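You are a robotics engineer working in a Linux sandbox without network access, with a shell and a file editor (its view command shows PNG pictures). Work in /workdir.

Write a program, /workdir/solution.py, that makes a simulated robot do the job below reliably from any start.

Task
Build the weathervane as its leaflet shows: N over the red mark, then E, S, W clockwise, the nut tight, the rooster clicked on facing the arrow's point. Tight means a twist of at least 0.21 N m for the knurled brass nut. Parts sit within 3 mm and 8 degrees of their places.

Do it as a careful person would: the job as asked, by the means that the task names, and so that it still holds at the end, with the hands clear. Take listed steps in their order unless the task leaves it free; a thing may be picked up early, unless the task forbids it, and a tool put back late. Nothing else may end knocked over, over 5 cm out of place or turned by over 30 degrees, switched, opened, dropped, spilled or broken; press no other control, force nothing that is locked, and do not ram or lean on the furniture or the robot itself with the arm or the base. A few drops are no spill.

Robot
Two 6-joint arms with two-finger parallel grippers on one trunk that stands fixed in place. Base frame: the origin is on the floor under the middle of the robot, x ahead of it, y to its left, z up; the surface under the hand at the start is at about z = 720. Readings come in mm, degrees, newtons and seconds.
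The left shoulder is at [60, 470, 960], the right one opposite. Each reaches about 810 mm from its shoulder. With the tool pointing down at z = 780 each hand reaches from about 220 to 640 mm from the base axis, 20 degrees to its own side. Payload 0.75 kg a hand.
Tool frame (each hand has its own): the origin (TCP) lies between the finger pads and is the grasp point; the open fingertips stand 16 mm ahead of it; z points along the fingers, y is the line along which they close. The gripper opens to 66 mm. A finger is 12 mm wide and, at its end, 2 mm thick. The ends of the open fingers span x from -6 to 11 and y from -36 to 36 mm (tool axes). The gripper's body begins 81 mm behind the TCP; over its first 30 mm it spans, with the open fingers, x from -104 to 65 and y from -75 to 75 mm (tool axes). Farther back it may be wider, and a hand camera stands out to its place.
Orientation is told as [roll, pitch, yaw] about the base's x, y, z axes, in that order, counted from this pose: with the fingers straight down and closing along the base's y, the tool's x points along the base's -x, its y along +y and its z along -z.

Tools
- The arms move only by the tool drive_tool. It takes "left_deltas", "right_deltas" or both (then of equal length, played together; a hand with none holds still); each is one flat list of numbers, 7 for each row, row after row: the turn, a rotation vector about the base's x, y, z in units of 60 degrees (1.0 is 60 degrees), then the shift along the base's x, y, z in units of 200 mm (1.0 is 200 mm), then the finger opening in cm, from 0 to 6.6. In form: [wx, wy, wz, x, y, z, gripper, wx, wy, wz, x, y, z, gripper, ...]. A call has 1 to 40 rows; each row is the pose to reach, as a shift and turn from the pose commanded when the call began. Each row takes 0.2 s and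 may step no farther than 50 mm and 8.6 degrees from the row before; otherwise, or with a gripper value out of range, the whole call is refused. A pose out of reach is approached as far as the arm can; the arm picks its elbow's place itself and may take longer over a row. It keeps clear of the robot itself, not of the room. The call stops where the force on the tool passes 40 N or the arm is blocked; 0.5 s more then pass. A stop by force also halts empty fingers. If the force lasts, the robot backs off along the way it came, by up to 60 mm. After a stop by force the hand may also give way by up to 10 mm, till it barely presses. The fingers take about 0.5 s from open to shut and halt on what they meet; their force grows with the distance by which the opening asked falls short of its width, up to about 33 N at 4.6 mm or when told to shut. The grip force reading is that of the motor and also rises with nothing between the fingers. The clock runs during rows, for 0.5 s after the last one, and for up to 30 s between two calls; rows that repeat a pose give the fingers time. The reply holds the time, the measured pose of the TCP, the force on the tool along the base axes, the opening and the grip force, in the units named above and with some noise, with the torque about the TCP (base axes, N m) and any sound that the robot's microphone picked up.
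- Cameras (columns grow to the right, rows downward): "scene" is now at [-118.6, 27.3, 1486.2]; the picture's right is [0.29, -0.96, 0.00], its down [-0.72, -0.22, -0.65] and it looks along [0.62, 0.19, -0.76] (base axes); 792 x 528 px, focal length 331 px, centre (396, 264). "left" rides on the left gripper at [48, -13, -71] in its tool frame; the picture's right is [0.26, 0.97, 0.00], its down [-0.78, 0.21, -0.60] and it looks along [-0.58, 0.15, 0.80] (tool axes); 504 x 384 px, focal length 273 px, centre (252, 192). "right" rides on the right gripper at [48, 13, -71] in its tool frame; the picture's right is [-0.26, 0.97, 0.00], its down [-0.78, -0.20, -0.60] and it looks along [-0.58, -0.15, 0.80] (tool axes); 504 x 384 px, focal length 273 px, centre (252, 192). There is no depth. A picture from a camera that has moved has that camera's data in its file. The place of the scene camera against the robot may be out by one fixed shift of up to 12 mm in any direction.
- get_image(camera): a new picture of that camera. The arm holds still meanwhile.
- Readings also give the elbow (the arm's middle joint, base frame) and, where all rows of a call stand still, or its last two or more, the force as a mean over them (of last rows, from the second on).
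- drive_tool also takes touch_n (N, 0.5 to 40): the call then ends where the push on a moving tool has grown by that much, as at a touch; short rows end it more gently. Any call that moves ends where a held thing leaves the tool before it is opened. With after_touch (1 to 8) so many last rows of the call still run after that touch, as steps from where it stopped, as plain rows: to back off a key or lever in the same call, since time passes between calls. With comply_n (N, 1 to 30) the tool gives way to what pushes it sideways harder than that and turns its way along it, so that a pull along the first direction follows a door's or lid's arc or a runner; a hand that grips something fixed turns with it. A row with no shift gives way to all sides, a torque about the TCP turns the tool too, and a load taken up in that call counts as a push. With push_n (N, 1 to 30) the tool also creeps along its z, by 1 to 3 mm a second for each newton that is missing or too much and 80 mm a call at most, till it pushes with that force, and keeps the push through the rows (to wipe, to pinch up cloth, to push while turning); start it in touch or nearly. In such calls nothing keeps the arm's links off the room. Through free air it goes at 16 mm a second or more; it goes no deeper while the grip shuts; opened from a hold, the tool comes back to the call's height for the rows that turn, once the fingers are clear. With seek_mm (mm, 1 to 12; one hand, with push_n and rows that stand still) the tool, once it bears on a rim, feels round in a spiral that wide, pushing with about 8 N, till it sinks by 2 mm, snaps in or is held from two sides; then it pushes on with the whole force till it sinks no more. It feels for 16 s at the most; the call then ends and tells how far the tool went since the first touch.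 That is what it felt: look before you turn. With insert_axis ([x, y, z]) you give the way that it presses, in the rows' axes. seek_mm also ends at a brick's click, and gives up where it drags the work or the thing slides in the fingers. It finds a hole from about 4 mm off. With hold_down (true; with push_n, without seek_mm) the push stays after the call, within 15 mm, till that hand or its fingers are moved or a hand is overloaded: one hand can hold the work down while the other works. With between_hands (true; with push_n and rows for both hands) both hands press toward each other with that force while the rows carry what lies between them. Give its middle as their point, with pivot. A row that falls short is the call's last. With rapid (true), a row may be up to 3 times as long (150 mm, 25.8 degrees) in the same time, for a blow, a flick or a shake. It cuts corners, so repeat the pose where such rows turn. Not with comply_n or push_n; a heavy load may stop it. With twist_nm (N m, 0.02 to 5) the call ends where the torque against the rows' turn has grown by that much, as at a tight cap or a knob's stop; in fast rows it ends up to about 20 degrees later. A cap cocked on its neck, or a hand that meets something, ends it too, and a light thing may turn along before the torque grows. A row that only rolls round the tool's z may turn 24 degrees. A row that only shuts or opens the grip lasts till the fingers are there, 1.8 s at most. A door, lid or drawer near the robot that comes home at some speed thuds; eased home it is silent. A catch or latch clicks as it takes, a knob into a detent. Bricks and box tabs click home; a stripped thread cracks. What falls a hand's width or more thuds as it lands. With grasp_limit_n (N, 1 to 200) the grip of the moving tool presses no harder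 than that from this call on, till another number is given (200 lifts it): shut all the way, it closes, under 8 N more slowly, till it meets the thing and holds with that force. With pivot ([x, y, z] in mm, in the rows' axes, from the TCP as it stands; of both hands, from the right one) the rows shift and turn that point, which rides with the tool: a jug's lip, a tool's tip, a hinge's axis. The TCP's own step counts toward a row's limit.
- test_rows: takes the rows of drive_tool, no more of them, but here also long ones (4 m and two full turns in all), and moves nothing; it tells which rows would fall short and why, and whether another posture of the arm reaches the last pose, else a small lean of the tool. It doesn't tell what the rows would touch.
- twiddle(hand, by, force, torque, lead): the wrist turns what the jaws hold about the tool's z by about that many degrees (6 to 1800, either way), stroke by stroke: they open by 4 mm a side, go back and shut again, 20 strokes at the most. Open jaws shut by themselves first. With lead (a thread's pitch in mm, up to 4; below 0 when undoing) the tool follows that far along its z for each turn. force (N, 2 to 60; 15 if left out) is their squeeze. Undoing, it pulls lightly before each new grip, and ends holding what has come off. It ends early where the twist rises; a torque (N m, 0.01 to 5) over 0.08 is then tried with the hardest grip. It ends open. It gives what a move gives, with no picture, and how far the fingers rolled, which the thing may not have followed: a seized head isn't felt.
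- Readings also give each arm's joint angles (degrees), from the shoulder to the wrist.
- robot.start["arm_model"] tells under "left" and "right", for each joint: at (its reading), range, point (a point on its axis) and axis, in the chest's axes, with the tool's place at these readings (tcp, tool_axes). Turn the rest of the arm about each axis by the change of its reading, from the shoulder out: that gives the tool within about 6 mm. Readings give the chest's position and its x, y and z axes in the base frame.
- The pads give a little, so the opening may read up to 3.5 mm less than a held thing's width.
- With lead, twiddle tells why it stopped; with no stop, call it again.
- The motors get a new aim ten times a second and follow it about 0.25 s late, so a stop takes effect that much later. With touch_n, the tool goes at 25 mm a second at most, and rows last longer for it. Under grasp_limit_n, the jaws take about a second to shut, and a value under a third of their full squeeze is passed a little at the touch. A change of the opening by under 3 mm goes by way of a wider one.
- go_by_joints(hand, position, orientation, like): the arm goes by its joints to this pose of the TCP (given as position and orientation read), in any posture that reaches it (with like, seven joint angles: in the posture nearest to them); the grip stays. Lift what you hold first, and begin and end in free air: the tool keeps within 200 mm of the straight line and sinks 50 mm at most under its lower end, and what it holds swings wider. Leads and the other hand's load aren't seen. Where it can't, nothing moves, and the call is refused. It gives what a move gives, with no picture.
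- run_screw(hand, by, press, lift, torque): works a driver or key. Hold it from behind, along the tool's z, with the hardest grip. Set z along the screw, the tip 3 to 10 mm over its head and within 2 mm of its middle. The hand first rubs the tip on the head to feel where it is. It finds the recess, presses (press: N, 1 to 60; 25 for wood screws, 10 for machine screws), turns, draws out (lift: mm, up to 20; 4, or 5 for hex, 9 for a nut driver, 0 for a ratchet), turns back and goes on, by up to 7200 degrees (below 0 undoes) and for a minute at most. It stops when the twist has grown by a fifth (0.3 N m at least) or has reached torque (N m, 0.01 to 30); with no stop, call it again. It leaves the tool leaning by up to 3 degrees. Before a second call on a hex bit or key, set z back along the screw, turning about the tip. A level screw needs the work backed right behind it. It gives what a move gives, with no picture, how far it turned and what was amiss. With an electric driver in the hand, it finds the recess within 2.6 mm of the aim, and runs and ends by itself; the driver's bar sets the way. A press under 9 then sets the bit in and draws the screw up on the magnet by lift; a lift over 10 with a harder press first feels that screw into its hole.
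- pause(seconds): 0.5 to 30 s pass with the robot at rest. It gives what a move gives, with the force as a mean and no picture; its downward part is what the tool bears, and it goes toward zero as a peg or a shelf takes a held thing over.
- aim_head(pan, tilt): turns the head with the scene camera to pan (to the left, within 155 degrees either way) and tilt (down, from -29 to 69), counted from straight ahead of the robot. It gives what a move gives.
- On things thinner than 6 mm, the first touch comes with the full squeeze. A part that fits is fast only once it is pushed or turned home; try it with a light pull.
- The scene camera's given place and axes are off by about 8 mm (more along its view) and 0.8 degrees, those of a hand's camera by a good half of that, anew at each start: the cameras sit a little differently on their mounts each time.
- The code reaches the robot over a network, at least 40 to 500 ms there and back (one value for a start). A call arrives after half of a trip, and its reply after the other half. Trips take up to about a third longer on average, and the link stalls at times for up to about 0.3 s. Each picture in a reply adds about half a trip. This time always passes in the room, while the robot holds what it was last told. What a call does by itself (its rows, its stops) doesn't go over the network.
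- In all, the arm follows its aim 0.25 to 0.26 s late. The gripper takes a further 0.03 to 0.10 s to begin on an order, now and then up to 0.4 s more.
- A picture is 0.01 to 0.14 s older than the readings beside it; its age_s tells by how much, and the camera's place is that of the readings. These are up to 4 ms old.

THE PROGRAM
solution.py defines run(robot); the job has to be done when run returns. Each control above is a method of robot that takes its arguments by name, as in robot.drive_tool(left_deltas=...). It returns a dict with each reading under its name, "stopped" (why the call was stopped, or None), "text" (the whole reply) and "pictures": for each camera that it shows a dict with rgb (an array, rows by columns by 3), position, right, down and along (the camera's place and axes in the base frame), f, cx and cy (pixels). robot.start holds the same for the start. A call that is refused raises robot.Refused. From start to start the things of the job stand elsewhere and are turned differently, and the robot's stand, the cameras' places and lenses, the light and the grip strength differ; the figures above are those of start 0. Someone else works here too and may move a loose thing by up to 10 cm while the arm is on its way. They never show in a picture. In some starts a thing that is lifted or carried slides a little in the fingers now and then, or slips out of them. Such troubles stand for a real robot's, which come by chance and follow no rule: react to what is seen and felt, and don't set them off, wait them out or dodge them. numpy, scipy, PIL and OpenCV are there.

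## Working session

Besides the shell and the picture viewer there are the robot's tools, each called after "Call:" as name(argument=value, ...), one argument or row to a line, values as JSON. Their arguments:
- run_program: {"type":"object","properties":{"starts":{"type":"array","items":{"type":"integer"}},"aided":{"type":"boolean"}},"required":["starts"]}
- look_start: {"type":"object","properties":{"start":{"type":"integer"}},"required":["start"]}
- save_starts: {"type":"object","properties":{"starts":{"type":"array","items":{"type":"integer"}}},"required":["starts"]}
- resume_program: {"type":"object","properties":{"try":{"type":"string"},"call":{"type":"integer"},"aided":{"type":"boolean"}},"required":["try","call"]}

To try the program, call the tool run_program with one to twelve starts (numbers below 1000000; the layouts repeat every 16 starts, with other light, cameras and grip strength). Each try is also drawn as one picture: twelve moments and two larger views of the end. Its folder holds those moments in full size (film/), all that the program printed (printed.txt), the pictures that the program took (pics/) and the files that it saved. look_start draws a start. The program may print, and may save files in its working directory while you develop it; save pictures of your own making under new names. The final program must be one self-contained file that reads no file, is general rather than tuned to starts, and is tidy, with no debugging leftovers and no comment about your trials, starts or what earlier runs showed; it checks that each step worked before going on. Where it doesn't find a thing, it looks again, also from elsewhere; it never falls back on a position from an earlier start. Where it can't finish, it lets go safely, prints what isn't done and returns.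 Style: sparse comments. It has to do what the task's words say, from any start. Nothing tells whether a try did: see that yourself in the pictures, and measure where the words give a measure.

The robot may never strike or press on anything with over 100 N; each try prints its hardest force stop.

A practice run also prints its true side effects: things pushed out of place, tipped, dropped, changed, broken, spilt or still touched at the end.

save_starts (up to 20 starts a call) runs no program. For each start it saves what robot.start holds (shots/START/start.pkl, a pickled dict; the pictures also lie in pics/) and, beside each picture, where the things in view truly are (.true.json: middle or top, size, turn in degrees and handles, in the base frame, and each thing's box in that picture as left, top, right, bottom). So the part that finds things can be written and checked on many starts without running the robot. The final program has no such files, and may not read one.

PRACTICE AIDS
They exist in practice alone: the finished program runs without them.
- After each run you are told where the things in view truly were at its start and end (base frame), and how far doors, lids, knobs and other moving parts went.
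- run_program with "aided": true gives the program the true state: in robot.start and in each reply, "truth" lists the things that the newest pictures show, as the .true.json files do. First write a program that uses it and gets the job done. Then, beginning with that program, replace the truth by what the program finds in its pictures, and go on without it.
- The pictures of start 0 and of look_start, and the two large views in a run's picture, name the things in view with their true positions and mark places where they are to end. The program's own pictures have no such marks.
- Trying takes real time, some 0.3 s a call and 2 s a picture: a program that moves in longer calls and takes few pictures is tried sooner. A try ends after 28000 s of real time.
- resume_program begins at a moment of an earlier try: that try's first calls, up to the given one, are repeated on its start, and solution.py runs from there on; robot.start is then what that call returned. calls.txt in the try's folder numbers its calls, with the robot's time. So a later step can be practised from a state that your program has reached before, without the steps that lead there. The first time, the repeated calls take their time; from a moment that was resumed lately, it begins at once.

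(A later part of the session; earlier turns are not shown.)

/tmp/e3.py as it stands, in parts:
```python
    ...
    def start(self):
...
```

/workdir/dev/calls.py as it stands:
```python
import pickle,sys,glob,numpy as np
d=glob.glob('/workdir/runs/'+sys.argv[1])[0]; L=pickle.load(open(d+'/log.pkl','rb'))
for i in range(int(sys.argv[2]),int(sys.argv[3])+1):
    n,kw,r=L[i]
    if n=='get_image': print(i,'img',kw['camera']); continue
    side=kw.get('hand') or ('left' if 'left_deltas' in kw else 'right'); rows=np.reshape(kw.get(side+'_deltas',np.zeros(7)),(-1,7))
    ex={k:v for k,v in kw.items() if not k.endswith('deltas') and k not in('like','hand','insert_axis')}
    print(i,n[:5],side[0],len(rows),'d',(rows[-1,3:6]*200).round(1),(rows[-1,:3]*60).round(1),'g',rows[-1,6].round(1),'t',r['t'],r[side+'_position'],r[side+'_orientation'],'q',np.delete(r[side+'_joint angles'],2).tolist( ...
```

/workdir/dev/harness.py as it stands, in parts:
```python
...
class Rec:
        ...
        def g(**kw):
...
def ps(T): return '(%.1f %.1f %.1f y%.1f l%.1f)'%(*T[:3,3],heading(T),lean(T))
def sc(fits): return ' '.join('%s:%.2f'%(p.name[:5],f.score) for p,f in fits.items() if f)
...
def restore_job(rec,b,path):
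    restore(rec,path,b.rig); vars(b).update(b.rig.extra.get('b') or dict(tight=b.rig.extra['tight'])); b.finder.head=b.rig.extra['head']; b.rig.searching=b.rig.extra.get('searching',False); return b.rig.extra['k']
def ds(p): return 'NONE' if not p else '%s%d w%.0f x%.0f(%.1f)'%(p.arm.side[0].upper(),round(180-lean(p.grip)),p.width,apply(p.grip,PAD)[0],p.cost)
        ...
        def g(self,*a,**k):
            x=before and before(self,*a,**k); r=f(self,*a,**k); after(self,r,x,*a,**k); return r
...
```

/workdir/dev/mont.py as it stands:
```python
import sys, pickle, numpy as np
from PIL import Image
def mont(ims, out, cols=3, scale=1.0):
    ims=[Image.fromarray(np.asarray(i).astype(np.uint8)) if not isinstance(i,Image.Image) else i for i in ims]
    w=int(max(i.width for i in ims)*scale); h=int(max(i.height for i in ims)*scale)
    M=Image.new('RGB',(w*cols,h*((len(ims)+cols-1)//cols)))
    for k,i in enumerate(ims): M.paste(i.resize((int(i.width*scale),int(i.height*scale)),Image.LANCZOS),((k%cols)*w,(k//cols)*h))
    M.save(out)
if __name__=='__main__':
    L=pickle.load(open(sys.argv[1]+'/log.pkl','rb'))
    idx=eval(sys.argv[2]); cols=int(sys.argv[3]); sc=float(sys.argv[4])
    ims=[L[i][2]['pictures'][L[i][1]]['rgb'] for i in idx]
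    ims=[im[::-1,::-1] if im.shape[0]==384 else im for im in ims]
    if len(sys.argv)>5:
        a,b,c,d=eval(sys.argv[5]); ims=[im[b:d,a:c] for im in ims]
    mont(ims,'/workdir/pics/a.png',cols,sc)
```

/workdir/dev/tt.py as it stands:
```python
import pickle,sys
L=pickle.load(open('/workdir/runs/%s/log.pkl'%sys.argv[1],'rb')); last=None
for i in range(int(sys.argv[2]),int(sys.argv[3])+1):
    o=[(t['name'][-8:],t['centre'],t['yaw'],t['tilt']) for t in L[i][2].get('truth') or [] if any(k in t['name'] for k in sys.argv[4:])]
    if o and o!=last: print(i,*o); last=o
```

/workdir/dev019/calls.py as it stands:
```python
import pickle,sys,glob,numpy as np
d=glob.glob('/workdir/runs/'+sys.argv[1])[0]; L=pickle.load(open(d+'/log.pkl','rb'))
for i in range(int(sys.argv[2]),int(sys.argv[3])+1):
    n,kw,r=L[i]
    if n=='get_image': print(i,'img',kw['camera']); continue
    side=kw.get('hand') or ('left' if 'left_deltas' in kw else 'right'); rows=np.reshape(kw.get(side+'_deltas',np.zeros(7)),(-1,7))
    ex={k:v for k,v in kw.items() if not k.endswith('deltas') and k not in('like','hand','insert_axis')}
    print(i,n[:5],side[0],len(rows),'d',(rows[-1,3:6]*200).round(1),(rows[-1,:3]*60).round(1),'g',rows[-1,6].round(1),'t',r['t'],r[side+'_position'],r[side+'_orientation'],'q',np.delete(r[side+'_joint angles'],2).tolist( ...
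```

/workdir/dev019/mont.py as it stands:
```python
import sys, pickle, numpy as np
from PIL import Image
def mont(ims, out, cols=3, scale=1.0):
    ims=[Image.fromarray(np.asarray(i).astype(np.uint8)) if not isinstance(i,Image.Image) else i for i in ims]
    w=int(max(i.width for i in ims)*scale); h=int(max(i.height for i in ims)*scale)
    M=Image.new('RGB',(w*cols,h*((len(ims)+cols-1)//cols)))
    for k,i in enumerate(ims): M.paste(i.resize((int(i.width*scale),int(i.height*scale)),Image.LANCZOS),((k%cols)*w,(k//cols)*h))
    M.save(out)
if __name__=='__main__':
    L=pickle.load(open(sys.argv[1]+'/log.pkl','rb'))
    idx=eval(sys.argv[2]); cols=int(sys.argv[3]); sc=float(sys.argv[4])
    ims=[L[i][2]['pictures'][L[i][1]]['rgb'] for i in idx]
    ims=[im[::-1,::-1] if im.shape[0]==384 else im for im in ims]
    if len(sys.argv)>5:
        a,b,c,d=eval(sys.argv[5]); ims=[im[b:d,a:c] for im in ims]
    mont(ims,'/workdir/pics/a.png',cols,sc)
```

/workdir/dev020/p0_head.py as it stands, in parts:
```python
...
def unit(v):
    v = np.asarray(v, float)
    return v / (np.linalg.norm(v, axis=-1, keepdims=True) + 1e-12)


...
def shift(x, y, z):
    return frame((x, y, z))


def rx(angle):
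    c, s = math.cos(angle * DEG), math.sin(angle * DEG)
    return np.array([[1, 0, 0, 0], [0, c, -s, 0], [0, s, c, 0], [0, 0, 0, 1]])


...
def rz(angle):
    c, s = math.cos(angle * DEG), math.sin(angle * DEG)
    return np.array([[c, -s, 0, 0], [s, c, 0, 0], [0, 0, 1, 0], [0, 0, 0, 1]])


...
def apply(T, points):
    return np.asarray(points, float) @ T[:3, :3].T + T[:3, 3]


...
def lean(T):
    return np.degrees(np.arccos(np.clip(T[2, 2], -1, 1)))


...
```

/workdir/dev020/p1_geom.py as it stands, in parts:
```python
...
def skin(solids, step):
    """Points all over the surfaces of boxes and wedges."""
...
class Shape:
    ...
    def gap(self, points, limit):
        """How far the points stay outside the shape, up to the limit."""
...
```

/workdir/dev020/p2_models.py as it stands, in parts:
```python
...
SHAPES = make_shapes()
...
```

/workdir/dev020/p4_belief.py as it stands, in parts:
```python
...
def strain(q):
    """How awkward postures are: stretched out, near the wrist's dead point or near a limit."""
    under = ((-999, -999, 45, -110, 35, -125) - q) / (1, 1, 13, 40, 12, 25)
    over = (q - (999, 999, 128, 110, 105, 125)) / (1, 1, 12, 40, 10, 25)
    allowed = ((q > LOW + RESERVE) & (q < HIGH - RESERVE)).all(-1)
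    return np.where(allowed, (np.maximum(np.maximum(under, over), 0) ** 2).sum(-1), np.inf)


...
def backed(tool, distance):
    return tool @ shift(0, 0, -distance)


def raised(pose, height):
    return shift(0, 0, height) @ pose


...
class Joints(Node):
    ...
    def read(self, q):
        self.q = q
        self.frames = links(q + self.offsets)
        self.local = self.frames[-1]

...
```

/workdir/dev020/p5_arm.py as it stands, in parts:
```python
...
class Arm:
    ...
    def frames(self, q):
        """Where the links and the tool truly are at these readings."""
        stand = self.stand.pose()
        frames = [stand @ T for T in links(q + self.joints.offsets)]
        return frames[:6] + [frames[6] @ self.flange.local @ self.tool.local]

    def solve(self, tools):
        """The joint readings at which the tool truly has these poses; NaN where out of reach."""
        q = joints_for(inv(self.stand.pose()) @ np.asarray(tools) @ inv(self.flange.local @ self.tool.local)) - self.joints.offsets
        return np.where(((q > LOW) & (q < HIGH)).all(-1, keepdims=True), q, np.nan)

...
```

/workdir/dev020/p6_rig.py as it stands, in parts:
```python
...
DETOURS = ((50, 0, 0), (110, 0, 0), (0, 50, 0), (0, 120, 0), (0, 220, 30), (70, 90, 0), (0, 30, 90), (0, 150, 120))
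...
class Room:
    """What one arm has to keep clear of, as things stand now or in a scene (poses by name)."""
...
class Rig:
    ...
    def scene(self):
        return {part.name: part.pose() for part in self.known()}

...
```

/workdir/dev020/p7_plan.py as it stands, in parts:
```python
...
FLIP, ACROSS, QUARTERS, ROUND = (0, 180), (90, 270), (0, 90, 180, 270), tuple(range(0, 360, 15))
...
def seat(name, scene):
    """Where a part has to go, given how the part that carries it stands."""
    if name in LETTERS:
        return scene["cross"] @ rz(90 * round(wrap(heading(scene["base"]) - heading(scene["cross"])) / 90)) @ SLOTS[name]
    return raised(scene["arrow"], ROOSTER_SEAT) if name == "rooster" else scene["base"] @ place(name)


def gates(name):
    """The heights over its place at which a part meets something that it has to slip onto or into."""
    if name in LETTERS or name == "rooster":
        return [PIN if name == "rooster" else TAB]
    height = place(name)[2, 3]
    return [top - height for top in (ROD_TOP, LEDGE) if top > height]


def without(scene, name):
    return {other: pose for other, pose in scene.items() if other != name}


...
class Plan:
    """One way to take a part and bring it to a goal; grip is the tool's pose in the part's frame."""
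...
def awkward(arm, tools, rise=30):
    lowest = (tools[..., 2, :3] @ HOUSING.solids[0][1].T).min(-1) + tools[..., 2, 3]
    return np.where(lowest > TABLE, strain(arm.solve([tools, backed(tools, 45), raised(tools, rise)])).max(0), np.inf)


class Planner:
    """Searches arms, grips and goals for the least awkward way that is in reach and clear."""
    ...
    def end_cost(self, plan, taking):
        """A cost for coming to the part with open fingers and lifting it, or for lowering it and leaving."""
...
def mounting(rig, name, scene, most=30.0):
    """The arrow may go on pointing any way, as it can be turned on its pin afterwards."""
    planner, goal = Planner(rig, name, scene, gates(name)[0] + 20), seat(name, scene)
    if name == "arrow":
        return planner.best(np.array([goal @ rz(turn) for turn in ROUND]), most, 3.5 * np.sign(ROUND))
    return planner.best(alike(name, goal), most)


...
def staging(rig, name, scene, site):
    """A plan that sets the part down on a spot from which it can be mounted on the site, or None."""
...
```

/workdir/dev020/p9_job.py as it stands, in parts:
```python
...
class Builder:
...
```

```bash
cd /workdir; grep 'cands E' runs/023_start33/trace.txt | cut -c1-200; grep 'cands' runs/023_start19/trace.txt | tail -14 | cut -c1-200;  grep -v 'wring\|cands\|stroke\|  see' runs/023_start19/trace.txt | awk -F'[][ ]' '$2>=760' | head -28| cut -c1-250; cat dev/show.py; cat dev/rp.py dev/r1.py
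```

```text
[572 1287s 3321r]   cands E  10 [(52, -148, -141, 11, 14), (51, -102, -141, 20, 57), (49, -137, -142, 6, 12)]
[572 1287s 3327r]   cands E tumbled 10 [(21, 11, -90, 29, 83), (20, -29, -67, 31, 103), (17, -32, -76, 31, 104)]
[917 2454s 5191r]   cands S  36 [(46, -146, 191, -12, 10), (45, -122, -171, -3, 16), (45, -5, -140, -6, 8)]
[917 2454s 5240r]   cands S tumbled 36 [(34, 145, 212, 0, 92), (34, 118, 186, 1, 84), (31, 163, 167, 0, 91)]
[921 2493s 5309r]   cands S  38 [(46, -146, 191, -12, 10), (45, -36, -139, -8, 12), (45, -5, -141, -6, 8)]
[921 2493s 5353r]   cands S tumbled 38 [(34, 145, 212, 0, 92), (34, 118, 186, 1, 84), (31, 163, 167, 0, 91)]
[925 2536s 5423r]   cands S  40 [(44, -143, 238, -9, 20), (43, -143, 259, -4, 7), (41, -143, 260, -1, 9)]
[925 2536s 5470r]   cands S tumbled 40 [(34, 145, 212, 0, 92), (34, 118, 186, 1, 84), (31, 163, 167, 0, 91)]
[929 2572s 5542r]   cands S  42 [(44, -142, 262, -3, 8), (43, -145, 220, -6, 7), (42, -145, 232, -5, 15)]
[929 2572s 5595r]   cands S tumbled 42 [(34, 145, 212, 0, 92), (34, 118, 186, 1, 84), (31, 163, 167, 0, 91)]
[929 2572s 5603r]   cands W  42 [(49, 139, 146, 1, 55), (43, 119, 144, 12, 33), (42, 148, 148, -4, 33)]
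[929 2572s 5627r]   cands W tumbled 42 [(51, 89, 144, 12, 105), (42, 53, 144, 11, 88), (42, 51, 144, 11, 93)]
[934 2616s 5676r]   cands W  44 [(49, 164, 145, 0, 60), (45, 126, 146, 8, 52), (44, 109, 148, 5, 49)]
[934 2616s 5695r]   cands W tumbled 44 [(47, 134, 141, 11, 96), (47, 87, 145, 12, 94), (45, 58, 147, 1, 79)]
[938 2652s 5741r]   cands W  46 [(53, 163, 144, 7, 62), (48, 144, 147, 3, 48), (48, 122, 146, 3, 55)]
[938 2652s 5762r]   cands W tumbled 46 [(50, 78, 146, 6, 93), (48, 60, 144, 15, 102), (47, 52, 146, 2, 74)]
[769 1779s 3865r]  thread False [ 0.   1.6  3.1  0.6 -0.3  0.2] [3.5, 0.3, 16.9] T(1 65 4 y-91 l1)
[770 1781s 3870r] RAISE the E doesn't go on 
[770 1781s 3870r] TROUBLE None  ['E', None]
[778 1806s 3910r]  base (462.4 96.6 728.7 y-90.5 l0.1) (462.4 96.6 728.7 y-90.5 l0.1) base true [456.0, 96.0, 831.0] yaw -91.0 tilt 0 z [729.0, 934.0]
[799 1853s 3981r]  reloc 10 R.bas:- R.bas:- R.bas:67 R.bas:71 L.boa:65 L.boa:81 L.boa:86 L.boa:89 L.boa:64 R.boa:77 R.boa:71 R.boa:70 R.boa:83 R.boa:78 err [ 1. -2.  0.] yaw -0 lean 0/0
[799 1853s 3983r]  stocked N:71/1685 E:61/736 S:56/601 W:56/467 arr:75/1421 roo:67/1793
[811 1889s 4019r] took E L0 w5 x0(-0.6) open 3.7 L.E:64 err [ 0.7 -1.1  1.5]
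[813 1892s 4024r]  lifted L.E:76 in hand [ 0.2  0.6  1.1  0.5 -0.8  2. ] 3.7
[830 1923s 4081r]  thread True [ 0.3  1.6  3.   0.6 -0.3  0.3] [7.2, -5.1, 17.4] T(1 65 4 y-90 l2)
[835 1928s 4093r] RAISE the E doesn't sit right 
[835 1928s 4093r] TROUBLE None  [None, None]
[838 1941s 4108r]  base (462.7 96.3 728.7 y-90.6 l0.1) (462.7 96.3 728.7 y-90.6 l0.1) base true [456.0, 96.0, 831.0] yaw -91.0 tilt 0 z [729.0, 934.0]
[845 1957s 4131r] MOVED base true [514.0, 132.0, 832.0] yaw -154.0 tilt 1 z [728.0, 936.0] from [456.0, 96.0, 831.0]
[845 1957s 4131r] MOVED cupola true [512.0, 132.0, 775.0] yaw -154.0 tilt 1 z [749.0, 802.0] from [456.0, 95.0, 775.0]
[845 1957s 4131r] MOVED roof true [513.0, 132.0, 818.0] yaw -153.0 tilt 1 z [801.0, 836.0] from [457.0, 95.0, 818.0]
[845 1957s 4131r] MOVED large ball true [514.0, 132.0, 849.0] yaw 122.0 tilt 1 z [835.0, 864.0] from [457.0, 96.0, 849.0]
[845 1957s 4131r] MOVED cross true [514.0, 133.0, 871.0] yaw -68.0 tilt 1 z [862.0, 881.0] from [456.0, 96.0, 871.0]
[845 1957s 4131r] MOVED small ball true [515.0, 132.0, 889.0] yaw -28.0 tilt 1 z [879.0, 900.0] from [456.0, 96.0, 889.0]
[845 1957s 4131r] MOVED N true [489.0, 194.0, 893.0] yaw -68.0 tilt 1 z [868.0, 918.0] from [390.0, 97.0, 892.0]
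[845 1957s 4131r] MOVED S true [539.0, 72.0, 892.0] yaw -68.0 tilt 1 z [867.0, 917.0] from [522.0, 94.0, 892.0]
[845 1957s 4131r] MOVED W true [453.0, 107.0, 893.0] yaw -157.0 tilt 1 z [868.0, 918.0] from [455.0, 29.0, 892.0]
[845 1957s 4131r] MOVED nut true [515.0, 132.0, 906.0] yaw 73.0 tilt 1 z [899.0, 914.0] from [456.0, 96.0, 906.0]
[859 1987s 4179r]  reloc 10 R.bas:- R.bas:- R.bas:4 R.bas:3 L.boa:67 L.boa:81 L.boa:89 L.boa:62 L.boa:65 R.boa:82 R.boa:72 R.boa:70 R.boa:58 R.boa:67 err [-62.  86.   0.] yaw -66 lean 0/0
[878 2095s 4409r]  found N L.N:- R.N:40 R.N:- R.N:- R.N:- R.N:- L.N:73 L.N:20 R.N:- R.N:- L.N:68 L.N:68 L.N:59 L.N:46 err [-122.   31. -162.] yaw -91 lean 60/0
[883 2161s 4513r] MOVED base true [528.0, 136.0, 834.0] yaw -162.0 tilt 5 z [726.0, 942.0] from [513.0, 133.0, 831.0]
[883 2161s 4513r] MOVED cupola true [523.0, 135.0, 777.0] yaw -162.0 tilt 5 z [749.0, 806.0] from [513.0, 133.0, 775.0]
[883 2161s 4513r] MOVED roof true [527.0, 135.0, 820.0] yaw -161.0 tilt 5 z [800.0, 841.0] from [513.0, 133.0, 818.0]
[883 2161s 4513r] MOVED large ball true [530.0, 135.0, 851.0] yaw 114.0 tilt 5 z [835.0, 867.0] from [514.0, 133.0, 849.0]
import sys,glob
sys.path.insert(0,'/workdir/dev')
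from mont import mont
from PIL import Image
d=sorted(glob.glob('/workdir/runs/%s*'%sys.argv[1]))[0]
fs=[f for f in sorted(glob.glob(d+'/pics/*.png'),key=lambda f:int(f.split('/')[-1].split('_')[0]))]
sel=eval('fs[%s]'%sys.argv[2]) if ':' in sys.argv[2] else [f for n in eval('[%s]'%sys.argv[2]) for f in fs if int(f.split('/')[-1].split('_')[0])==n]
print([f.split('/')[-1] for f in sel])
ims=[Image.open(f).rotate(0 if 'scene' in f else 180) for f in sel]
if len(sys.argv)>5: ims=[i.crop(eval(sys.argv[5])) for i in ims]
mont(ims,'/workdir/pics/a.png',int(sys.argv[3]) if len(sys.argv)>3 else 3,float(sys.argv[4]) if len(sys.argv)>4 else .9)
"""replay: b,rec,F=replay('018_start7',4[,upto step]) ; F = list of (call, view, part, prior, cov, found, shape)"""
import glob,pickle,os,sys,cv2,numpy as np,traceback
sys.path.insert(0,'/workdir/dev')
from mont import mont
class End(Exception): pass
class Tape:
    Refused=type('Refused',(Exception,),{})
    def __init__(s,L,i): s.L,s.i,s.start=L,i,L[0][2]
    def __getattr__(s,name):
        def g(**kw):
            if s.i+1>=len(s.L): raise End('tape: %d %s'%(s.i,name))
            if name!='get_image' and s.L[s.i+1][0]=='get_image': return dict(next(x[2] for x in s.L[s.i::-1] if x[0]!='get_image'))
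            s.i+=1
            while name=='get_image' and (s.L[s.i][0]!=name or s.L[s.i][1]!=kw):
                if s.L[s.i][0]!=name: [a.note(s.L[s.i][2]) for a in s.rig.arms]
                s.i+=1
            r=dict(s.L[s.i][2])
            if r.get('pictures'): r['pictures']={k:{**p,'rgb':cv2.imdecode(p['rgb'],1)} for k,p in r['pictures'].items()}
            return r
        return g
def replay(run,k,last=None,own=False,stop=None):
    d=sorted(glob.glob('/workdir/runs/%s*'%run))[0]; G={'__name__':'x'}; os.chdir('/tmp')
    src=''.join(open(f).read() for f in sorted(glob.glob('/workdir/dev/p[0-9]_*.py'))+['/workdir/dev/harness.py','/workdir/dev/m.py']) if own else open(d+'/solution.py').read()
    exec(compile(src,'sol','exec'),G); L=pickle.load(open(d+'/log.pkl','rb'))
    if stop: L=L[:stop+1]
    tape=Tape(L,0); rec=G['Rec'](tape); G['instrument'](rec); F=[]; R=G['Rig']; f0=R.fit
    if os.path.exists('trace.txt'): os.remove('trace.txt')
    def fit(self,cam,view,part,*a,**kw):
        p,c=self.belief.predict(cam,part); cov=self.covers(cam.pose(),part); r=f0(self,cam,view,part,*a,**kw); F.append((rec.n,view,part,p,c,r,kw.get('shape') or part.shape,cov)); del F[:-40]; return r
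    R.fit=fit
    if G.get('TRUTH'): G['Finder'].find_board,G['Finder'].find_all,G['Finder'].find_missing=G['t_board'],G['t_all'],G['t_missing']
    b=G['Builder'](rec)
    if k: G['restore_job'](rec,b,d+'/ck_%d.pkl'%k); tape.i=rec.n
    try:
        for j,step in enumerate(b.steps()):
            if k<=j<=(k if last is None else last): step()
    except Exception as e: print('ended:',repr(e),rec.n); (traceback.print_exc(limit=-3) if not isinstance(e,(End,G['Trouble'])) else None)
    return b,rec,F,G
def pic(G,e,scale=3,half=60):
    n,view,part,p,c,r,shape,cov=e; im=cv2.resize(view.rgb,None,fx=scale,fy=scale,interpolation=cv2.INTER_CUBIC)
    for T,col in ((p,(0,255,255)),(r and r.pose,(0,255,0))):
        if T is not None:
            t=G['Trace'](view,shape,T,cov,400)
            for q in (view.project(G['apply'](T,t.points))+.5)*scale-.5: cv2.circle(im,(int(q[0]*16),int(q[1]*16)),12,col,-1,cv2.LINE_AA,4)
    x,y=(np.clip(view.project(G['apply'](p,shape.middle)),half,view.size-half)*scale).astype(int); h=half*scale
    im=np.ascontiguousarray(im[y-h:y+h,x-h:x+h][::-1,::-1]); cv2.putText(im,'%d %s %s'%(n,part.name,r and round(r.score,2)),(4,16),0,.55,(255,255,255),2); return im
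def tell(G,e):
    n,view,part,p,c,r,shape,cov=e
    print(n,part.name,r and round(r.score,2),'sd',np.sqrt(np.diag(c))*[1,1,1,57,57,57],'off',r and G['d6'](G['inv'](p)@r.pose))
from rp import *
import rp
run=sys.argv[1]
for k in eval(sys.argv[2]):
    d=sorted(glob.glob('/workdir/runs/%s*'%run))[0]; G={'__name__':'x'}; os.makedirs('/tmp/r'+run,exist_ok=True); os.chdir('/tmp/r'+run); open('trace.txt','w')
    exec(compile(''.join(open(f).read() for f in sorted(glob.glob('/workdir/dev/p[0-9]_*.py'))+['/workdir/dev/harness.py','/workdir/dev/m.py']),'sol','exec'),G); L=pickle.load(open(d+'/log.pkl','rb'))
    tape=Tape(L,0); rec=G['Rec'](tape); G['instrument'](rec); b=G['Builder'](rec); G['restore_job'](rec,b,d+'/ck_%d.pkl'%k); tape.i=rec.n; rec.rig=tape.rig=b.rig; F=[]; f0=G['Rig'].fit
    def fit(self,cam,view,part,*a,**kw):
        p,c=self.belief.predict(cam,part); cov=self.covers(cam.pose(),part,*(a[5] if len(a)>5 else ())); r=f0(self,cam,view,part,*a,**kw); F.append((tape.i,view,part,p,c,r,kw.get('shape') or (a[3] if len(a)>3 else part.shape),cov)); return r
    G['Rig'].fit=fit
    try: (b.next_step if b.pending() else b.review)()
    except Exception as e: print(k,'ended:',repr(e),rec.n); (traceback.print_exc(limit=-3) if not isinstance(e,(End,G['Trouble'])) else None)
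    print(''.join(l[:170]+'\n' for l in open('trace.txt').read().splitlines()[-int(sys.argv[3]):]))
    if len(sys.argv)>4:
        S=eval('F['+sys.argv[4]+']'); [tell(G,e) for e in S]; ims=[pic(G,e,3,int(sys.argv[5])) for e in S]; ims+=[ims[0]*0]*(-len(ims)%4); cv2.imwrite('/workdir/pics/a.png',np.vstack([np.hstack(ims[i:i+4]) for i in range(0,len(ims),4)])[...,::-1])
```

```bash
cd /workdir; python3 dev/tt.py 023_start19 836 847 base E | cut -c1-200; python3 dev/calls.py 023_start19 838 846 | cut -c1-220; python3 dev/show.py 023_start19 "-38:-29" 3 .7 >/dev/null; ls runs/023_start19/pics | awk -F_ '$1>=836 && $1<=850' | head -20
```

```text
836 ('ane base', [456.0, 96.0, 831.0], -91.0, 0) ('lag base', [640.0, 125.0, 741.0], -90.0, 0)
837 ('ane base', [456.0, 96.0, 831.0], -91.0, 0)
839 ('ane base', [456.0, 96.0, 831.0], -91.0, 0) ('lag base', [640.0, 125.0, 741.0], -90.0, 0)
845 ('ane base', [514.0, 132.0, 832.0], -154.0, 1) ('lag base', [640.0, 125.0, 741.0], -90.0, 0)
846 ('ane base', [514.0, 133.0, 832.0], -154.0, 1) ('lag base', [640.0, 125.0, 741.0], -90.0, 0)
847 ('ane base', [513.0, 133.0, 831.0], -156.0, 0) ('lag base', [640.0, 125.0, 741.0], -90.0, 0)
838 img scene
839 drive l 16 d [ -50.9 -305.9 -259.7] [ 11.   17.9 -16.1] g 6.6 t 1945.8 [271.1, 72.8, 890.1] [2.0, -0.1, -16.5] q [62.6, 24.6, 88.7, -1.5, 68.2, 46.7] F [-6.0, 12.8, 1.6] 65.7  
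840 img left
841 drive l 13 d [141.4 215.7  42.4] [ 16.2  27.3 -28.5] g 6.6 t 1949.5 [410.4, 282.9, 930.9] [0.6, 31.2, -45.4] q [31.9, 31.6, 74.3, -7.8, 104.4, -13.6] F [-15.4, 8.5, -2.7] 65.7  
842 img left
843 drive l 13 d [-109.2    7.2   22.3] [ 16.6   1.6 -74.8] g 6.6 t 1953.2 [305.2, 290.1, 950.7] [-0.5, 46.4, -121.5] q [60.6, 7.2, 115.5, -39.1, 86.1, -47.5] F [5.6, -7.6, -3.3] 65.7  
844 img left
845 drive l 10 d [ 247.4 -102.1  -56.8] [-22.8  19.2 -14.5] g 6.6 t 1956.8 [555.9, 195.1, 909.2] [0.5, 17.1, -134.4] q [34.9, 44.9, 50.9, -17.0, 81.1, -97.5] F [-18.0, 15.7, 7.1] 64.6  
846 img left
836_left.json
836_left.png
838_left.json
838_left.png
840_left.json
840_left.png
843_right.json
843_right.png
845_right.json
845_right.png
847_right.json
847_right.png
849_right.json
849_right.png
```

```bash
cd /workdir; grep -v 'wring\|cands\|stroke\|  see' runs/023_start34/trace.txt | awk '/mounted arrow/{p=1} p' | head -12| cut -c1-200; grep 'took roo.*w6\|set down.*rooster' runs/023_start34/trace.txt | cut -c1-200; echo; grep -v 'wring\|stroke\|  see' runs/023_start21/trace.txt | awk '/took arrow/{p=1} p' | head -14| cut -c1-220; grep -n 'def gap' -A14 dev/p1_geom.py
```

```text
[546 1222s 3248r] mounted arrow [1.1 0.7 5.4] T(0 0 188 y-1 l4)
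[546 1222s 3248r] == step 14 cpu 379
[547 1230s 3258r] RAISE the left arm has no clear way 
[547 1230s 3258r] TROUBLE None  [None, None]
[549 1235s 3268r]  base (360.5 107.0 729.4 y-29.4 l0.1) (360.5 107.0 729.4 y-29.4 l0.1) base true [361.0, 105.0, 831.0] yaw -29.0 tilt 0 z [729.0, 934.0]
[571 1289s 3355r]  reloc 10 R.bas:- R.bas:- R.bas:- R.bas:70 L.boa:67 L.boa:90 L.boa:64 L.boa:88 L.boa:71 R.boa:61 R.boa:83 R.boa:71 R.boa:73 R.boa:64 err [0. 1. 1.] yaw 1 lean 0/0
[571 1289s 3357r]  stocked N:22/69 E:64/989 S:59/1429 W:61/864 arr:64/753 roo:61/1580
[572 1306s 3378r] RAISE the left arm has no clear way 
[572 1306s 3378r] TROUBLE None  [None, None]
[573 1306s 3384r]  base (360.2 106.9 729.4 y-29.1 l0.1) (360.2 106.9 729.4 y-29.1 l0.1) base true [361.0, 105.0, 831.0] yaw -29.0 tilt 0 z [729.0, 934.0]
[595 1365s 3471r]  reloc 10 R.bas:- R.bas:- R.bas:- R.bas:71 L.boa:73 L.boa:92 L.boa:63 L.boa:88 L.boa:72 R.boa:58 R.boa:81 R.boa:72 R.boa:74 R.boa:66 err [1. 1. 1.] yaw 0 lean 0/0
[595 1365s 3473r]  stocked N:20/55 E:64/1350 S:58/1278 W:59/729 arr:65/572 roo:61/1382
[62 240s 1607r] took rooster L30 w6 x0(0.6) open 5.6 L.roo:66 L.N:- L.E:63 L.S:- L.W:- L.arr:- err [ 0.8 -0.2 -0.1]
[73 255s 1636r]  set down L.roo:68 L.lar:83 L.N:- L.E:67 L.S:60 L.W:- L.arr:- (561.3 -8.9 729.1 y-60.3 l0.5) rooster true [560.0, -5.0, 777.0] yaw -61.0 tilt 0 z [729.0, 825.0]

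[525 1189s 3008r] took arrow R40 w18 x0(0.7) open 16.8 R.arr:78 R.roo:- err [ 0.8  0.6 -0.3]
[527 1191s 3014r]  lifted R.arr:78 in hand [ 0.5  0.1 -1.   1.  -1.5  0.3] 16.8
[528 1194s 3021r] !! drive_tool ['stopped in row 9 (right hand): the held thing left the tool; the commanded pose is now the measured one']
[529 1195s 3022r] RAISE the arrow slipped out of the right hand 
[529 1195s 3022r] TROUBLE None  [None, None]
[533 1202s 3034r]  base (361.1 18.4 729.4 y-74.8 l0.2) (361.1 18.4 729.4 y-74.8 l0.2) base true [360.0, 17.0, 831.0] yaw -74.0 tilt 0 z [729.0, 934.0]
[554 1256s 3110r]  reloc 10 R.bas:- R.bas:- R.bas:- R.bas:- L.boa:79 L.boa:83 L.boa:80 L.boa:77 L.boa:71 R.boa:84 R.boa:87 R.boa:73 R.boa:63 R.boa:86 err [1. 1. 0.] yaw -0 lean 0/0
[554 1256s 3122r]   cands arrow  10 [(53, 273, -19, -8, 7), (51, 272, 12, 15, 4), (50, 87, 149, -5, 21)]
[554 1256s 3139r]   cands arrow tumbled 10 [(71, 141, 111, 18, 91), (62, 125, 144, 18, 90), (43, 74, 162, 8, 90)]
[554 1256s 3139r]  found arrow L.arr:- L.arr:- L.arr:- L.arr:65 L.arr:68 R.arr:- R.arr:79 R.arr:76 R.arr:78 R.arr:- err [1. 0. 0.] yaw 10 lean 90/90
[554 1256s 3139r]  stocked 
[554 1256s 3169r] RAISE no grip brings the arrow to its place 
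[554 1256s 3169r] TROUBLE None  [None, None]
[556 1294s 3205r]  base (361.7 18.0 729.4 y-74.6 l0.2) (361.7 18.0 729.4 y-74.6 l0.2) base true [360.0, 17.0, 831.0] yaw -74.0 tilt 0 z [729.0, 934.0]
105:    def gap(self, points, limit):
106-        """How far the points stay outside the shape, up to the limit."""
107-        points = points[((points > self.low - limit) & (points < self.high + limit)).all(1)]
108-        if len(points):
109-            near = ((points[:, None] - self.middles) ** 2).sum(2) < (self.radii + limit) ** 2
110-            for k in np.flatnonzero(near.any(0)):
111-                limit = min(limit, (points[near[:, k]] @ self.planes[k][:, :3].T - self.planes[k][:, 3]).max(1).min())
112-        return limit
113-
114-    def hides(self, eye, points, margin):
115-        """Which of the points lie behind a solid (grown by margin) as seen from the eye."""
116-        ray = points - eye
117-        far = np.linalg.norm(ray, axis=1)
118-        ray = ray / far[:, None]
119-        offset = self.middles - eye
```

```bash
cd /workdir/dev; cat > ck.py <<'EOF'
"""b=load('023_start34',14): current code, state of a checkpoint, no robot"""
import glob,pickle,os,sys,time
exec(compile(''.join(open(f).read() for f in sorted(glob.glob('/workdir/dev/p[0-9]_*.py'))+['/workdir/dev/harness.py']),'sol','exec'),globals())
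class Dummy:
    Refused=type('Refused',(Exception,),{})
def load(run,k):
    path='/workdir/runs/%s/ck_%d.pkl'%(run,k); d=Dummy(); d.start=pickle.load(open(path,'rb'))['start']; rec=Rec(d); b=Builder(rec); os.chdir('/tmp'); restore_job(rec,b,path); b.rec=rec; return b
EOF
cat > u1.py <<'EOF'
from ck import *
b=load('023_start34',14); rig=b.rig; sc=rig.scene()
p=mounting(rig,'rooster',sc); print(ds(p), ps(sc['rooster']), ps(sc['base']))
arm=p.arm; arm.asked=p.opening; goal=arm.solve(backed(sc['rooster']@p.grip,45)); room=Room(rig,arm)
print(arm.q,goal,arm.opening)
def gaps(q,op):
    pts=arm.skin(arm.frames(q),op); return {k:round(float(s.gap(apply(bk,pts),60)-e)) for k,(s,bk,e) in zip(list(sc)+list('abcdefghijk'),room.things) if s.gap(apply(bk,pts),60)<60}
print(gaps(arm.q,arm.opening),gaps(goal,arm.opening), ps(arm.frames(goal)[6]))
tool=arm.frames(goal)[6]; inward=unit((arm.origin-tool)[:3,3]*(1,1,0))
for d in DETOURS:
    q=arm.solve(shift(*inward*d[2])@raised(backed(tool,d[0]),d[1])); print(d,q,strain(q),None if np.isnan(q).any() else gaps(q,arm.opening))
for lift in (8,18,30,45): print(lift,gaps(goal-lift*np.eye(6)[1],arm.opening))
EOF
OMP_NUM_THREADS=1 python3 u1.py
```

```text
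L30 w6 x0(8.0) (563.5 -6.6 729.3 y-60.5 l0.4) (360.5 107.0 729.4 y-29.4 l0.1)
[-54.7   6.7  99.2   9.9  52.3 -30.9] [ -39.1   56.3   48.9  -16.7   47.4 -151.4] 31.0
{'base': 34, 'nut': 53, 'arrow': 24, 'e': 32, 'g': 25} {'cross': 21, 'S': 43, 'W': 6, 'arrow': 9, 'rooster': 13} (549.4 18.2 823.0 y119.5 l150.4)
(50, 0, 0) [ -38.1   47.    58.5  -17.3   47.4 -150.1] 1.0084931894552989 {'cross': 34, 'S': 27, 'W': 5, 'arrow': -1, 'rooster': 20}
(110, 0, 0) [ -36.9   37.4   65.8  -17.5   49.9 -149.3] 0.9457662226976682 {'S': 34, 'W': 27, 'arrow': 20}
(0, 50, 0) [ -39.    52.9   45.8  -15.4   53.7 -153.3] 1.2834399575892048 {'cross': 48, 'S': 43, 'W': 21, 'arrow': 8, 'rooster': 38}
(0, 120, 0) [ -39.    51.5   35.2  -13.9   65.6 -156.2] 2.1321123914187896 {'arrow': 57}
(0, 220, 30) [ -38.8   44.7   28.5  -13.2   78.8 -158.7] inf {}
(70, 90, 0) [ -37.7   40.2   50.1  -15.    62.2 -153.9] 1.338226881077203 {}
(0, 30, 90) [ -38.5   34.8   84.1  -21.6   34.5 -144.6] 0.6180465177291605 {'base': 15, 'large ball': 43, 'small ball': 15, 'nut': 6, 'cross': 6, 'N': 45, 'S': 1, 'W': -1, 'arrow': -1, 'rooster': 36}
(0, 150, 120) [ -38.1   20.5   83.4  -16.9   48.9 -150.6] 1.0522660825493921 {'W': 39, 'arrow': 24}
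8 {'W': 44, 'arrow': 34}
18 {}
30 {}
45 {}
```

```bash
cd /workdir/dev; cat > u2.py <<'EOF'
from ck import *
b=load('023_start21',13); rig=b.rig; sc=rig.scene(); name='arrow'
def why(name,sc,goals,rise):
    P=Planner(rig,name,sc,rise)
    for arm in rig.arms:
        a=P.costs+awkward(arm,P.start@P.grips); g=awkward(arm,goals[:,None]@P.grips,rise)
        for k in np.flatnonzero(a<np.inf):
            c=P.end_cost(Plan(arm,P.grips[k],P.widths[k],None),True)
            if P.widths[k]==17.7 and round(180-lean(P.grips[k]))%15==0:
                ok=np.flatnonzero(g[:,k]<np.inf); e=[g[j,k]+P.end_cost(Plan(arm,P.grips[k],P.widths[k],goals[j]),False) for j in ok]
                print('  ',arm.side,round(180-lean(P.grips[k])),'x',P.grips[k][:3,0].round(1),'a %.1f take %.1f goal min %.1f full %.1f'%(a[k],c,g[:,k].min(),min(e,default=np.inf)))
for tilt in (90,-90):
    T=rz(-64+10*0)@rx(tilt); T[:3,3]=np.array([544+1,-116+1,738.3])-T[:3,:3]@SHAPES[name].middle
    sc[name]=T; goal=seat(name,sc); print(tilt,ds(mounting(rig,name,sc)))
    why(name,sc,np.array([goal@rz(t) for t in ROUND]),gates(name)[0]+20)
EOF
OMP_NUM_THREADS=1 python3 u2.py; cd ..; ls runs/023_start21/pics | tail -32 | head -30 | grep png | tr '\n' ' '
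```

```text
90 R80 w6 x0(20.7)
   right 75 x [-0.  -0.3  1. ] a 9.2 take inf goal min 0.0 full inf
   right 60 x [-0.  -0.5  0.9] a 10.8 take inf goal min 0.0 full inf
   right 45 x [-0.  -0.7  0.7] a 15.6 take inf goal min 0.0 full inf
   right 45 x [ 0.   0.7 -0.7] a 15.5 take inf goal min 0.0 full inf
   right 60 x [ 0.   0.5 -0.9] a 12.0 take inf goal min 0.0 full inf
   right 75 x [ 0.   0.3 -1. ] a 11.7 take inf goal min 0.0 full inf
-90 NONE
   right 90 x [0. 0. 1.] a 12.4 take inf goal min 0.0 full inf
641_right.png 643_right.png 645_right.png 647_right.png 649_right.png 652_scene.png 654_left.png 656_left.png 658_left.png 660_left.png 662_left.png 665_right.png 667_right.png 669_right.png 671_right.png 
```

```bash
cd /workdir/dev; cat >> u2.py <<'EOF'
    rest=without(sc,'rooster'); print(' without rooster',ds(mounting(rig,name,rest)),ds(staging(rig,name,rest,sc['base'])),'rooster stage',ds(staging(rig,'rooster',sc,sc['base'])))
    why(name,rest,np.array([goal@rz(t) for t in ROUND]),gates(name)[0]+20)
EOF
sed -i 's/^    why(name,sc,np/    0 and why(name,sc,np/' u2.py; OMP_NUM_THREADS=1 python3 u2.py; cd ..; python3 dev/show.py 023_start21 "665,667,669,671" 2 1
```

```text
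90 R80 w6 x0(20.7)
 without rooster R80 w6 x0(16.9) R55 w6 x0(17.6) rooster stage R0 w6 x0(-0.5)
   right 75 x [-0.  -0.3  1. ] a 9.2 take inf goal min 0.0 full inf
   right 60 x [-0.  -0.5  0.9] a 10.8 take inf goal min 0.0 full inf
   right 45 x [-0.  -0.7  0.7] a 15.6 take inf goal min 0.0 full inf
   right 45 x [ 0.   0.7 -0.7] a 15.5 take inf goal min 0.0 full inf
   right 60 x [ 0.   0.5 -0.9] a 12.0 take inf goal min 0.0 full inf
   right 75 x [ 0.   0.3 -1. ] a 11.7 take 5.8 goal min 0.0 full inf
-90 NONE
 without rooster NONE NONE rooster stage R0 w6 x0(-0.5)
   right 90 x [0. 0. 1.] a 12.4 take inf goal min 0.0 full inf
['665_right.png', '667_right.png', '669_right.png', '671_right.png']
```

View /workdir/pics/a.png

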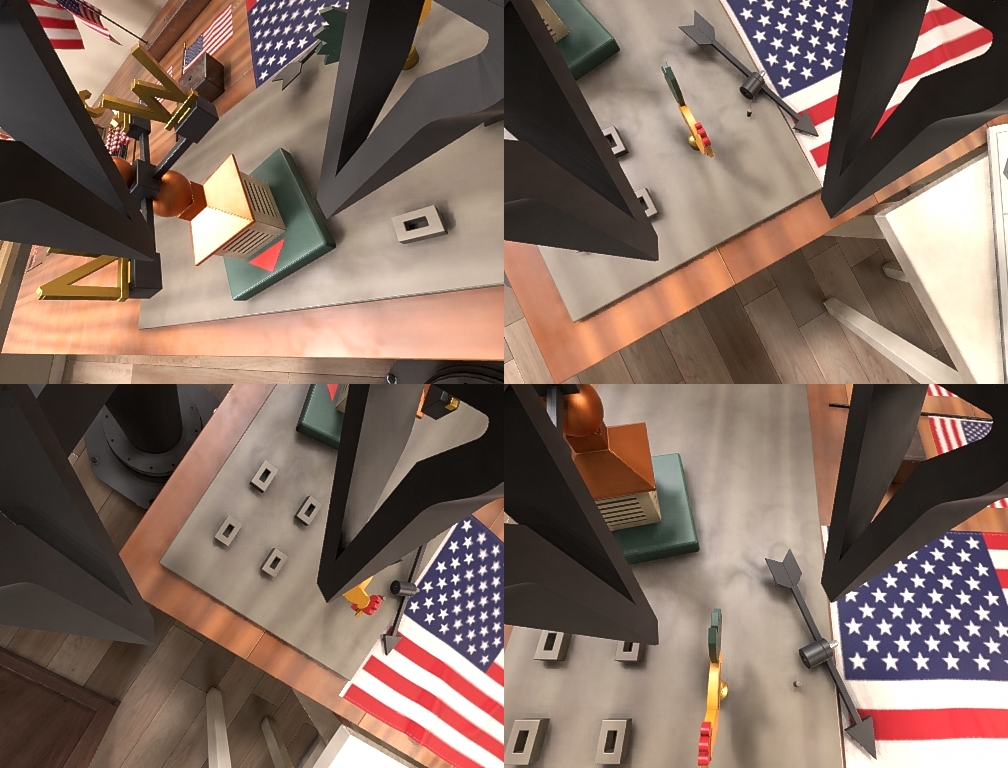

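```bash
cd /workdir/dev; sed -n '/^class Trace/,$p' p3_vision.py
```

```text
class Trace:
    """The edge points of a shape that show in a view; pose and covers are in the camera's frame."""

    def __init__(self, view, shape, pose, covers=(), most=400):
        self.view = view
        i, contour = shape.outline(inv(pose)[:3, 3])
        points = apply(pose, shape.points[i])
        length = np.linalg.norm(view.project(apply(pose, shape.points[i] + shape.along[i])) - view.project(points), axis=1)
        weight = np.minimum(length, 12) * np.where(contour, 1.0, 0.6)
        shows = (points[:, 2] > 25) & view.holds(view.project(points))
        for other, where, margin in covers:
            if shows.any():
                back = inv(where)
                shows[shows] = ~other.hides(back[:3, 3], apply(back, points[shows]), margin)
        self.length = weight[shows].sum()
        self.share = self.length / (weight.sum() + 1e-9)
        i, weight = i[shows], weight[shows]
        if len(i) > most:
            picks = np.searchsorted(np.cumsum(weight), (np.arange(most) + 0.5) * self.length / most)
            picks, weight = np.unique(picks, return_counts=True)
            i = i[picks]
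        self.index, self.points, self.along = i, shape.points[i], shape.along[i]
        self.weight = weight / (weight.sum() + 1e-9)

    def at(self, pose):
        """Pixels, edge normals, and the pixels' rates under a small motion in the shape's frame."""
        points = apply(pose, self.points)
        pixels = self.view.project(points)
        normals = unit(self.view.project(apply(pose, self.points + 0.1 * self.along)) - pixels)[:, ::-1] * (1, -1)
        depth = np.maximum(points[:, 2], 1.0)[:, None, None]
        rate = (pose[:2, :3] - points[:, :2, None] / depth * pose[2, :3]) * self.view.f / depth
        return pixels, normals, np.concatenate([rate, np.cross(self.points[:, None], rate)], 2)

    def agreement(self, pixels, normals, reach, every=1):
        maps = self.view.response(reach)
        bins = np.round(np.arctan2(normals[::every, 1], normals[::every, 0]) / np.pi * BINS).astype(int) % BINS
        at = np.clip(np.round(pixels).astype(int), 0, self.view.size - 1)
        return maps[bins, at[..., 1], at[..., 0]] @ self.weight[::every] / (120 * self.weight[::every].sum())


class Fit:
    """A measured pose, the information in it, and the share of the edges that were found."""

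    def __init__(self, pose, information, score, merit, trace):
        self.pose, self.information, self.score, self.merit, self.trace = pose, information, score, merit, trace


def polish(trace, prior, root, z, reaches):
    """Pulls the edge points onto the picture's edges; the pose is prior @ twist(root @ z)."""
    trust = trace.weight * np.clip(trace.length / 12, 3, 60) / 0.5 ** 2
    for reach, widths in reaches:
        pixels, normals, rate = trace.at(prior @ twist(root @ z))
        J = np.einsum("ni,nij->nj", normals, rate)
        A = J @ root
        offsets, weights = trace.view.crossings(pixels, normals, reach)
        step = np.zeros(6)
        for width in widths:
            like = weights * np.exp(-0.5 * ((offsets - (A @ step)[:, None]) / width) ** 2)
            belief = like / (like.sum(1, keepdims=True) + 0.15) * trust[:, None] / max(1, width) ** 2
            step = np.linalg.solve(A.T * belief.sum(1) @ A + np.eye(6), A.T @ (belief * offsets).sum(1) - z)
        z = z + step
    score = (weights * np.exp(-0.5 * (offsets - (A @ step)[:, None]) ** 2)).max(1) @ trace.weight
    merit = score * np.clip(trace.length / 5, 10, 80) - 0.5 * z @ z
    return z, Fit(prior @ twist(root @ z), J.T * belief.sum(1) @ J, score, merit, trace)


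def measure(view, shape, prior, covariance, covers=()):
    """The pose near the prior at which the shape's edges fit the view best, or None if it doesn't show."""
    trace = Trace(view, shape, prior, covers, 240)
    if trace.length < 25:
        return None
    values, vectors = np.linalg.eigh(covariance)
    root = vectors * np.sqrt(np.maximum(values, 1e-12))
    pixels, normals, rate = trace.at(prior)
    flow = rate @ root
    doubt = np.sqrt((flow ** 2).sum((1, 2)) @ trace.weight)
    starts = np.zeros((1, 6))
    if doubt > 1.5:
        rng = np.random.default_rng(0)
        cloud = rng.normal(size=(int(np.clip(25 * doubt ** 2, 400, 4000)), 6)) * 1.3
        metric = np.einsum("n,nij,nik->jk", trace.weight, flow, flow)
        for reach in (4, 4, 2, 2, 1) if doubt > 5 else (2, 2, 1):
            moved = pixels[::2] + np.tensordot(cloud, flow[::2], (1, 2))
            value = 60 * trace.agreement(moved, normals, reach, 2) - 0.5 * (cloud ** 2).sum(1)
            leaders = []
            for _ in range(16):
                leaders.append(cloud[value.argmax()])
                apart = cloud - leaders[-1]
                value[((apart @ metric) * apart).sum(1) < (reach + 0.5) ** 2] = -1e9
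            jitter = np.linalg.cholesky(np.linalg.inv(metric / (0.55 * reach) ** 2 + 4 * np.eye(6)))
            cloud = np.r_[leaders, np.repeat(leaders, 40, 0) + rng.normal(size=(640, 6)) @ jitter.T]
        starts = np.r_[starts, leaders[:4]]
    z, _ = max((polish(trace, prior, root, z, [(4, (2, 1.4, 1)), (2, (1, 0.8))]) for z in starts),
               key=lambda found: found[1].merit)
    trace = Trace(view, shape, prior @ twist(root @ z), covers)
    if trace.length < 25:
        return None
    return polish(trace, prior, root, z, [(3, (1.2, 1, 0.8)), (2, (0.8, 0.7, 0.7))])[1]
```

```bash
cd /workdir; for s in 20 23 26 28 30 31 32 38; do echo "== $s"; grep -h 'RAISE\|!!.*force on\|thread False\|found.*l[1-9]\|seek ' runs/023_start$s/trace.txt | grep -v 'seek_mm' | cut -c1-170; grep -h 'stroke.* 0\.[1-9]' runs/023_start$s/trace.txt | cut -c1-40; done
```

```text
== 20
[299 714s 2211r]  stroke 280 0.00 [-36.8
[312 746s 2265r]  stroke 273 0.00 [-36.8
[324 776s 2313r]  stroke 273 0.00 [-37.1
[337 811s 2375r]  stroke 273 0.00 [-37. 
[356 864s 2470r]  stroke 273 0.00 [-36.8
[387 934s 2607r]  stroke 74 0.42 [-37.3 
== 23
[303 662s 2245r] RAISE the fingers didn't get the nut 
[350 801s 2440r] !! drive_tool ['stops so far: 1, the hardest at 40 N', 'stopped in row 22 (left hand): the force on the tool passed its limit at 40 N (the readings are f
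[359 818s 2469r] !! drive_tool ['stops so far: 2, the hardest at 40 N', 'stopped in row 17 (left hand): the force on the tool passed its limit at 40 N (the readings are f
[372 843s 2513r] !! drive_tool ['stops so far: 3, the hardest at 40 N', 'stopped in row 37 (left hand): the force on the tool passed its limit at 40 N (the readings are f
[385 872s 2561r] !! drive_tool ['stops so far: 4, the hardest at 40 N', 'stopped in row 33 (left hand): the force on the tool passed its limit at 40 N (the readings are f
[422 958s 2721r] !! drive_tool ['stops so far: 5, the hardest at 40 N', 'stopped in row 17 (left hand): the force on the tool passed its limit at 40 N (the readings are f
[568 1220s 3183r]  thread False [ 1.5  0.6  3.5  0.7 -0.6 -0.2] [10.5, 19.2, 15.1] T(-1 67 4 y90 l1)
[338 775s 2403r]  stroke 273 0.00 [-54.8
[351 802s 2443r]  stroke 140 0.00 [-54.9
[360 818s 2470r]  stroke 108 0.00 [-54.9
[373 844s 2516r]  stroke 244 0.00 [-54.9
[386 873s 2564r]  stroke 219 0.00 [-54.9
[399 902s 2614r]  stroke 280 0.00 [-54.8
[423 959s 2724r]  stroke 106 0.00 [-54.9
[441 995s 2800r]  stroke 285 0.36 [-54.6
== 26
[581 1287s 3885r] RAISE the right arm can't reach there 
[619 1411s 4066r] RAISE the fingers didn't get the arrow L.arr:53 L.roo:-
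[644 1479s 4161r]  seek arrow N:68/908 E:56/301 S:62/1210 W:70/1860 arr:17/3021 roo:62/1660 arrow true [461.0, 139.0, 746.0] yaw 76.0 tilt 0 z [729.0, 762.0]
[306 706s 2816r]  stroke 279 0.00 [-56.2
[319 736s 2864r]  stroke 280 0.00 [-56.2
[327 762s 2910r]  stroke 273 0.00 [-56.2
[339 793s 2962r]  stroke 272 0.00 [-56.4
[352 825s 3023r]  stroke 280 0.00 [-56.3
[365 857s 3079r]  stroke 273 0.00 [-56.2
[377 891s 3138r]  stroke 273 0.00 [-56.3
[390 926s 3216r]  stroke 279 0.00 [-56.4
[408 956s 3285r]  stroke 49 0.37 [-55.5 
== 28
[318 938s 2876r]  stroke 280 0.00 [-35. 
[327 967s 2922r]  stroke 273 0.00 [-34.9
[340 1003s 2974r]  stroke 273 0.00 [-35.
[354 1042s 3040r]  stroke 280 0.00 [-35.
[409 1202s 3357r]  stroke 280 0.00 [-35.
[426 1238s 3418r]  stroke 38 0.39 [ -35.
== 30
[553 1272s 3551r]  thread False [0.6 1.6 9.1 0.9 0.  0.4] [1.3, 2.0, -0.9] T(132 -35 21 y1 l3)
[612 1380s 3743r] !! drive_tool ['stops so far: 1, the hardest at 40 N', 'stopped in row 3 (left hand): the force on the tool passed its limit at 40 N (the readings are f
[325 774s 2637r]  stroke 280 0.00 [-53.9
[338 810s 2702r]  stroke 280 0.00 [-53.8
[352 844s 2763r]  stroke 280 0.00 [-53.8
[362 870s 2807r]  stroke 280 0.00 [-53.8
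[375 908s 2876r]  stroke 280 0.00 [-53.9
[387 938s 2924r]  stroke 273 0.00 [-53.6
[428 1028s 3091r]  stroke 37 0.36 [ -53.
== 31
[543 1325s 3203r] !! drive_tool ['stops so far: 1, the hardest at 40 N', 'stopped in row 4 (left hand): the force on the tool passed its limit at 40 N (the readings are f
[319 823s 2383r]  stroke 273 0.00 [-35.9
[331 856s 2434r]  stroke 273 0.00 [-35.9
[345 893s 2495r]  stroke 280 0.00 [-35.9
[369 958s 2609r]  stroke 280 0.00 [-35.9
[380 990s 2668r]  stroke 273 0.00 [-35.9
[393 1015s 2714r]  stroke 14 0.42 [ -35.
== 32
[454 1159s 2935r]  thread False [-2.7 -1.3  9.9  0.9  1.6  0.1] [-10.3, -15.2, -5.7] T(66 0 15 y-180 l16)
[462 1169s 2953r] RAISE the E has shifted too far in the fingers 
[371 980s 2653r]  stroke 279 0.00 [-60.2
[387 1011s 2700r]  stroke 24 0.37 [ -60.
== 38
[187 499s 2059r] RAISE the large ball slipped out of the left hand 
[213 562s 2145r]  seek large ball cro:67/4497 sma:72/795 nut:63/519 N:55/589 E:47/327 S:47/406 W:47/385 arr:67/1872 roo:66/1705 large ball true [256.0, 50.0, 734.0] yaw -
[325 805s 2500r] RAISE the nut slipped out of the left hand 
[351 867s 2587r]  seek nut N:57/569 E:48/329 S:45/412 W:50/390 arr:68/1732 roo:66/1726 nut true [438.0, 336.0, 736.0] yaw -67.0 tilt 0 z [729.0, 743.0]
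[392 968s 2744r]  stroke 273 0.00 [-40.1
[400 990s 2786r]  stroke 280 0.00 [-40.3
[411 1018s 2832r]  stroke 280 0.00 [-40.
[425 1049s 2878r]  stroke 280 0.00 [-40.
[438 1082s 2931r]  stroke 273 0.00 [-40.
[449 1110s 2981r]  stroke 280 0.00 [-40.
[460 1138s 3034r]  stroke 280 0.00 [-40.
[473 1168s 3088r]  stroke 280 0.00 [-40.
[491 1198s 3149r]  stroke 45 0.36 [-40.9
```

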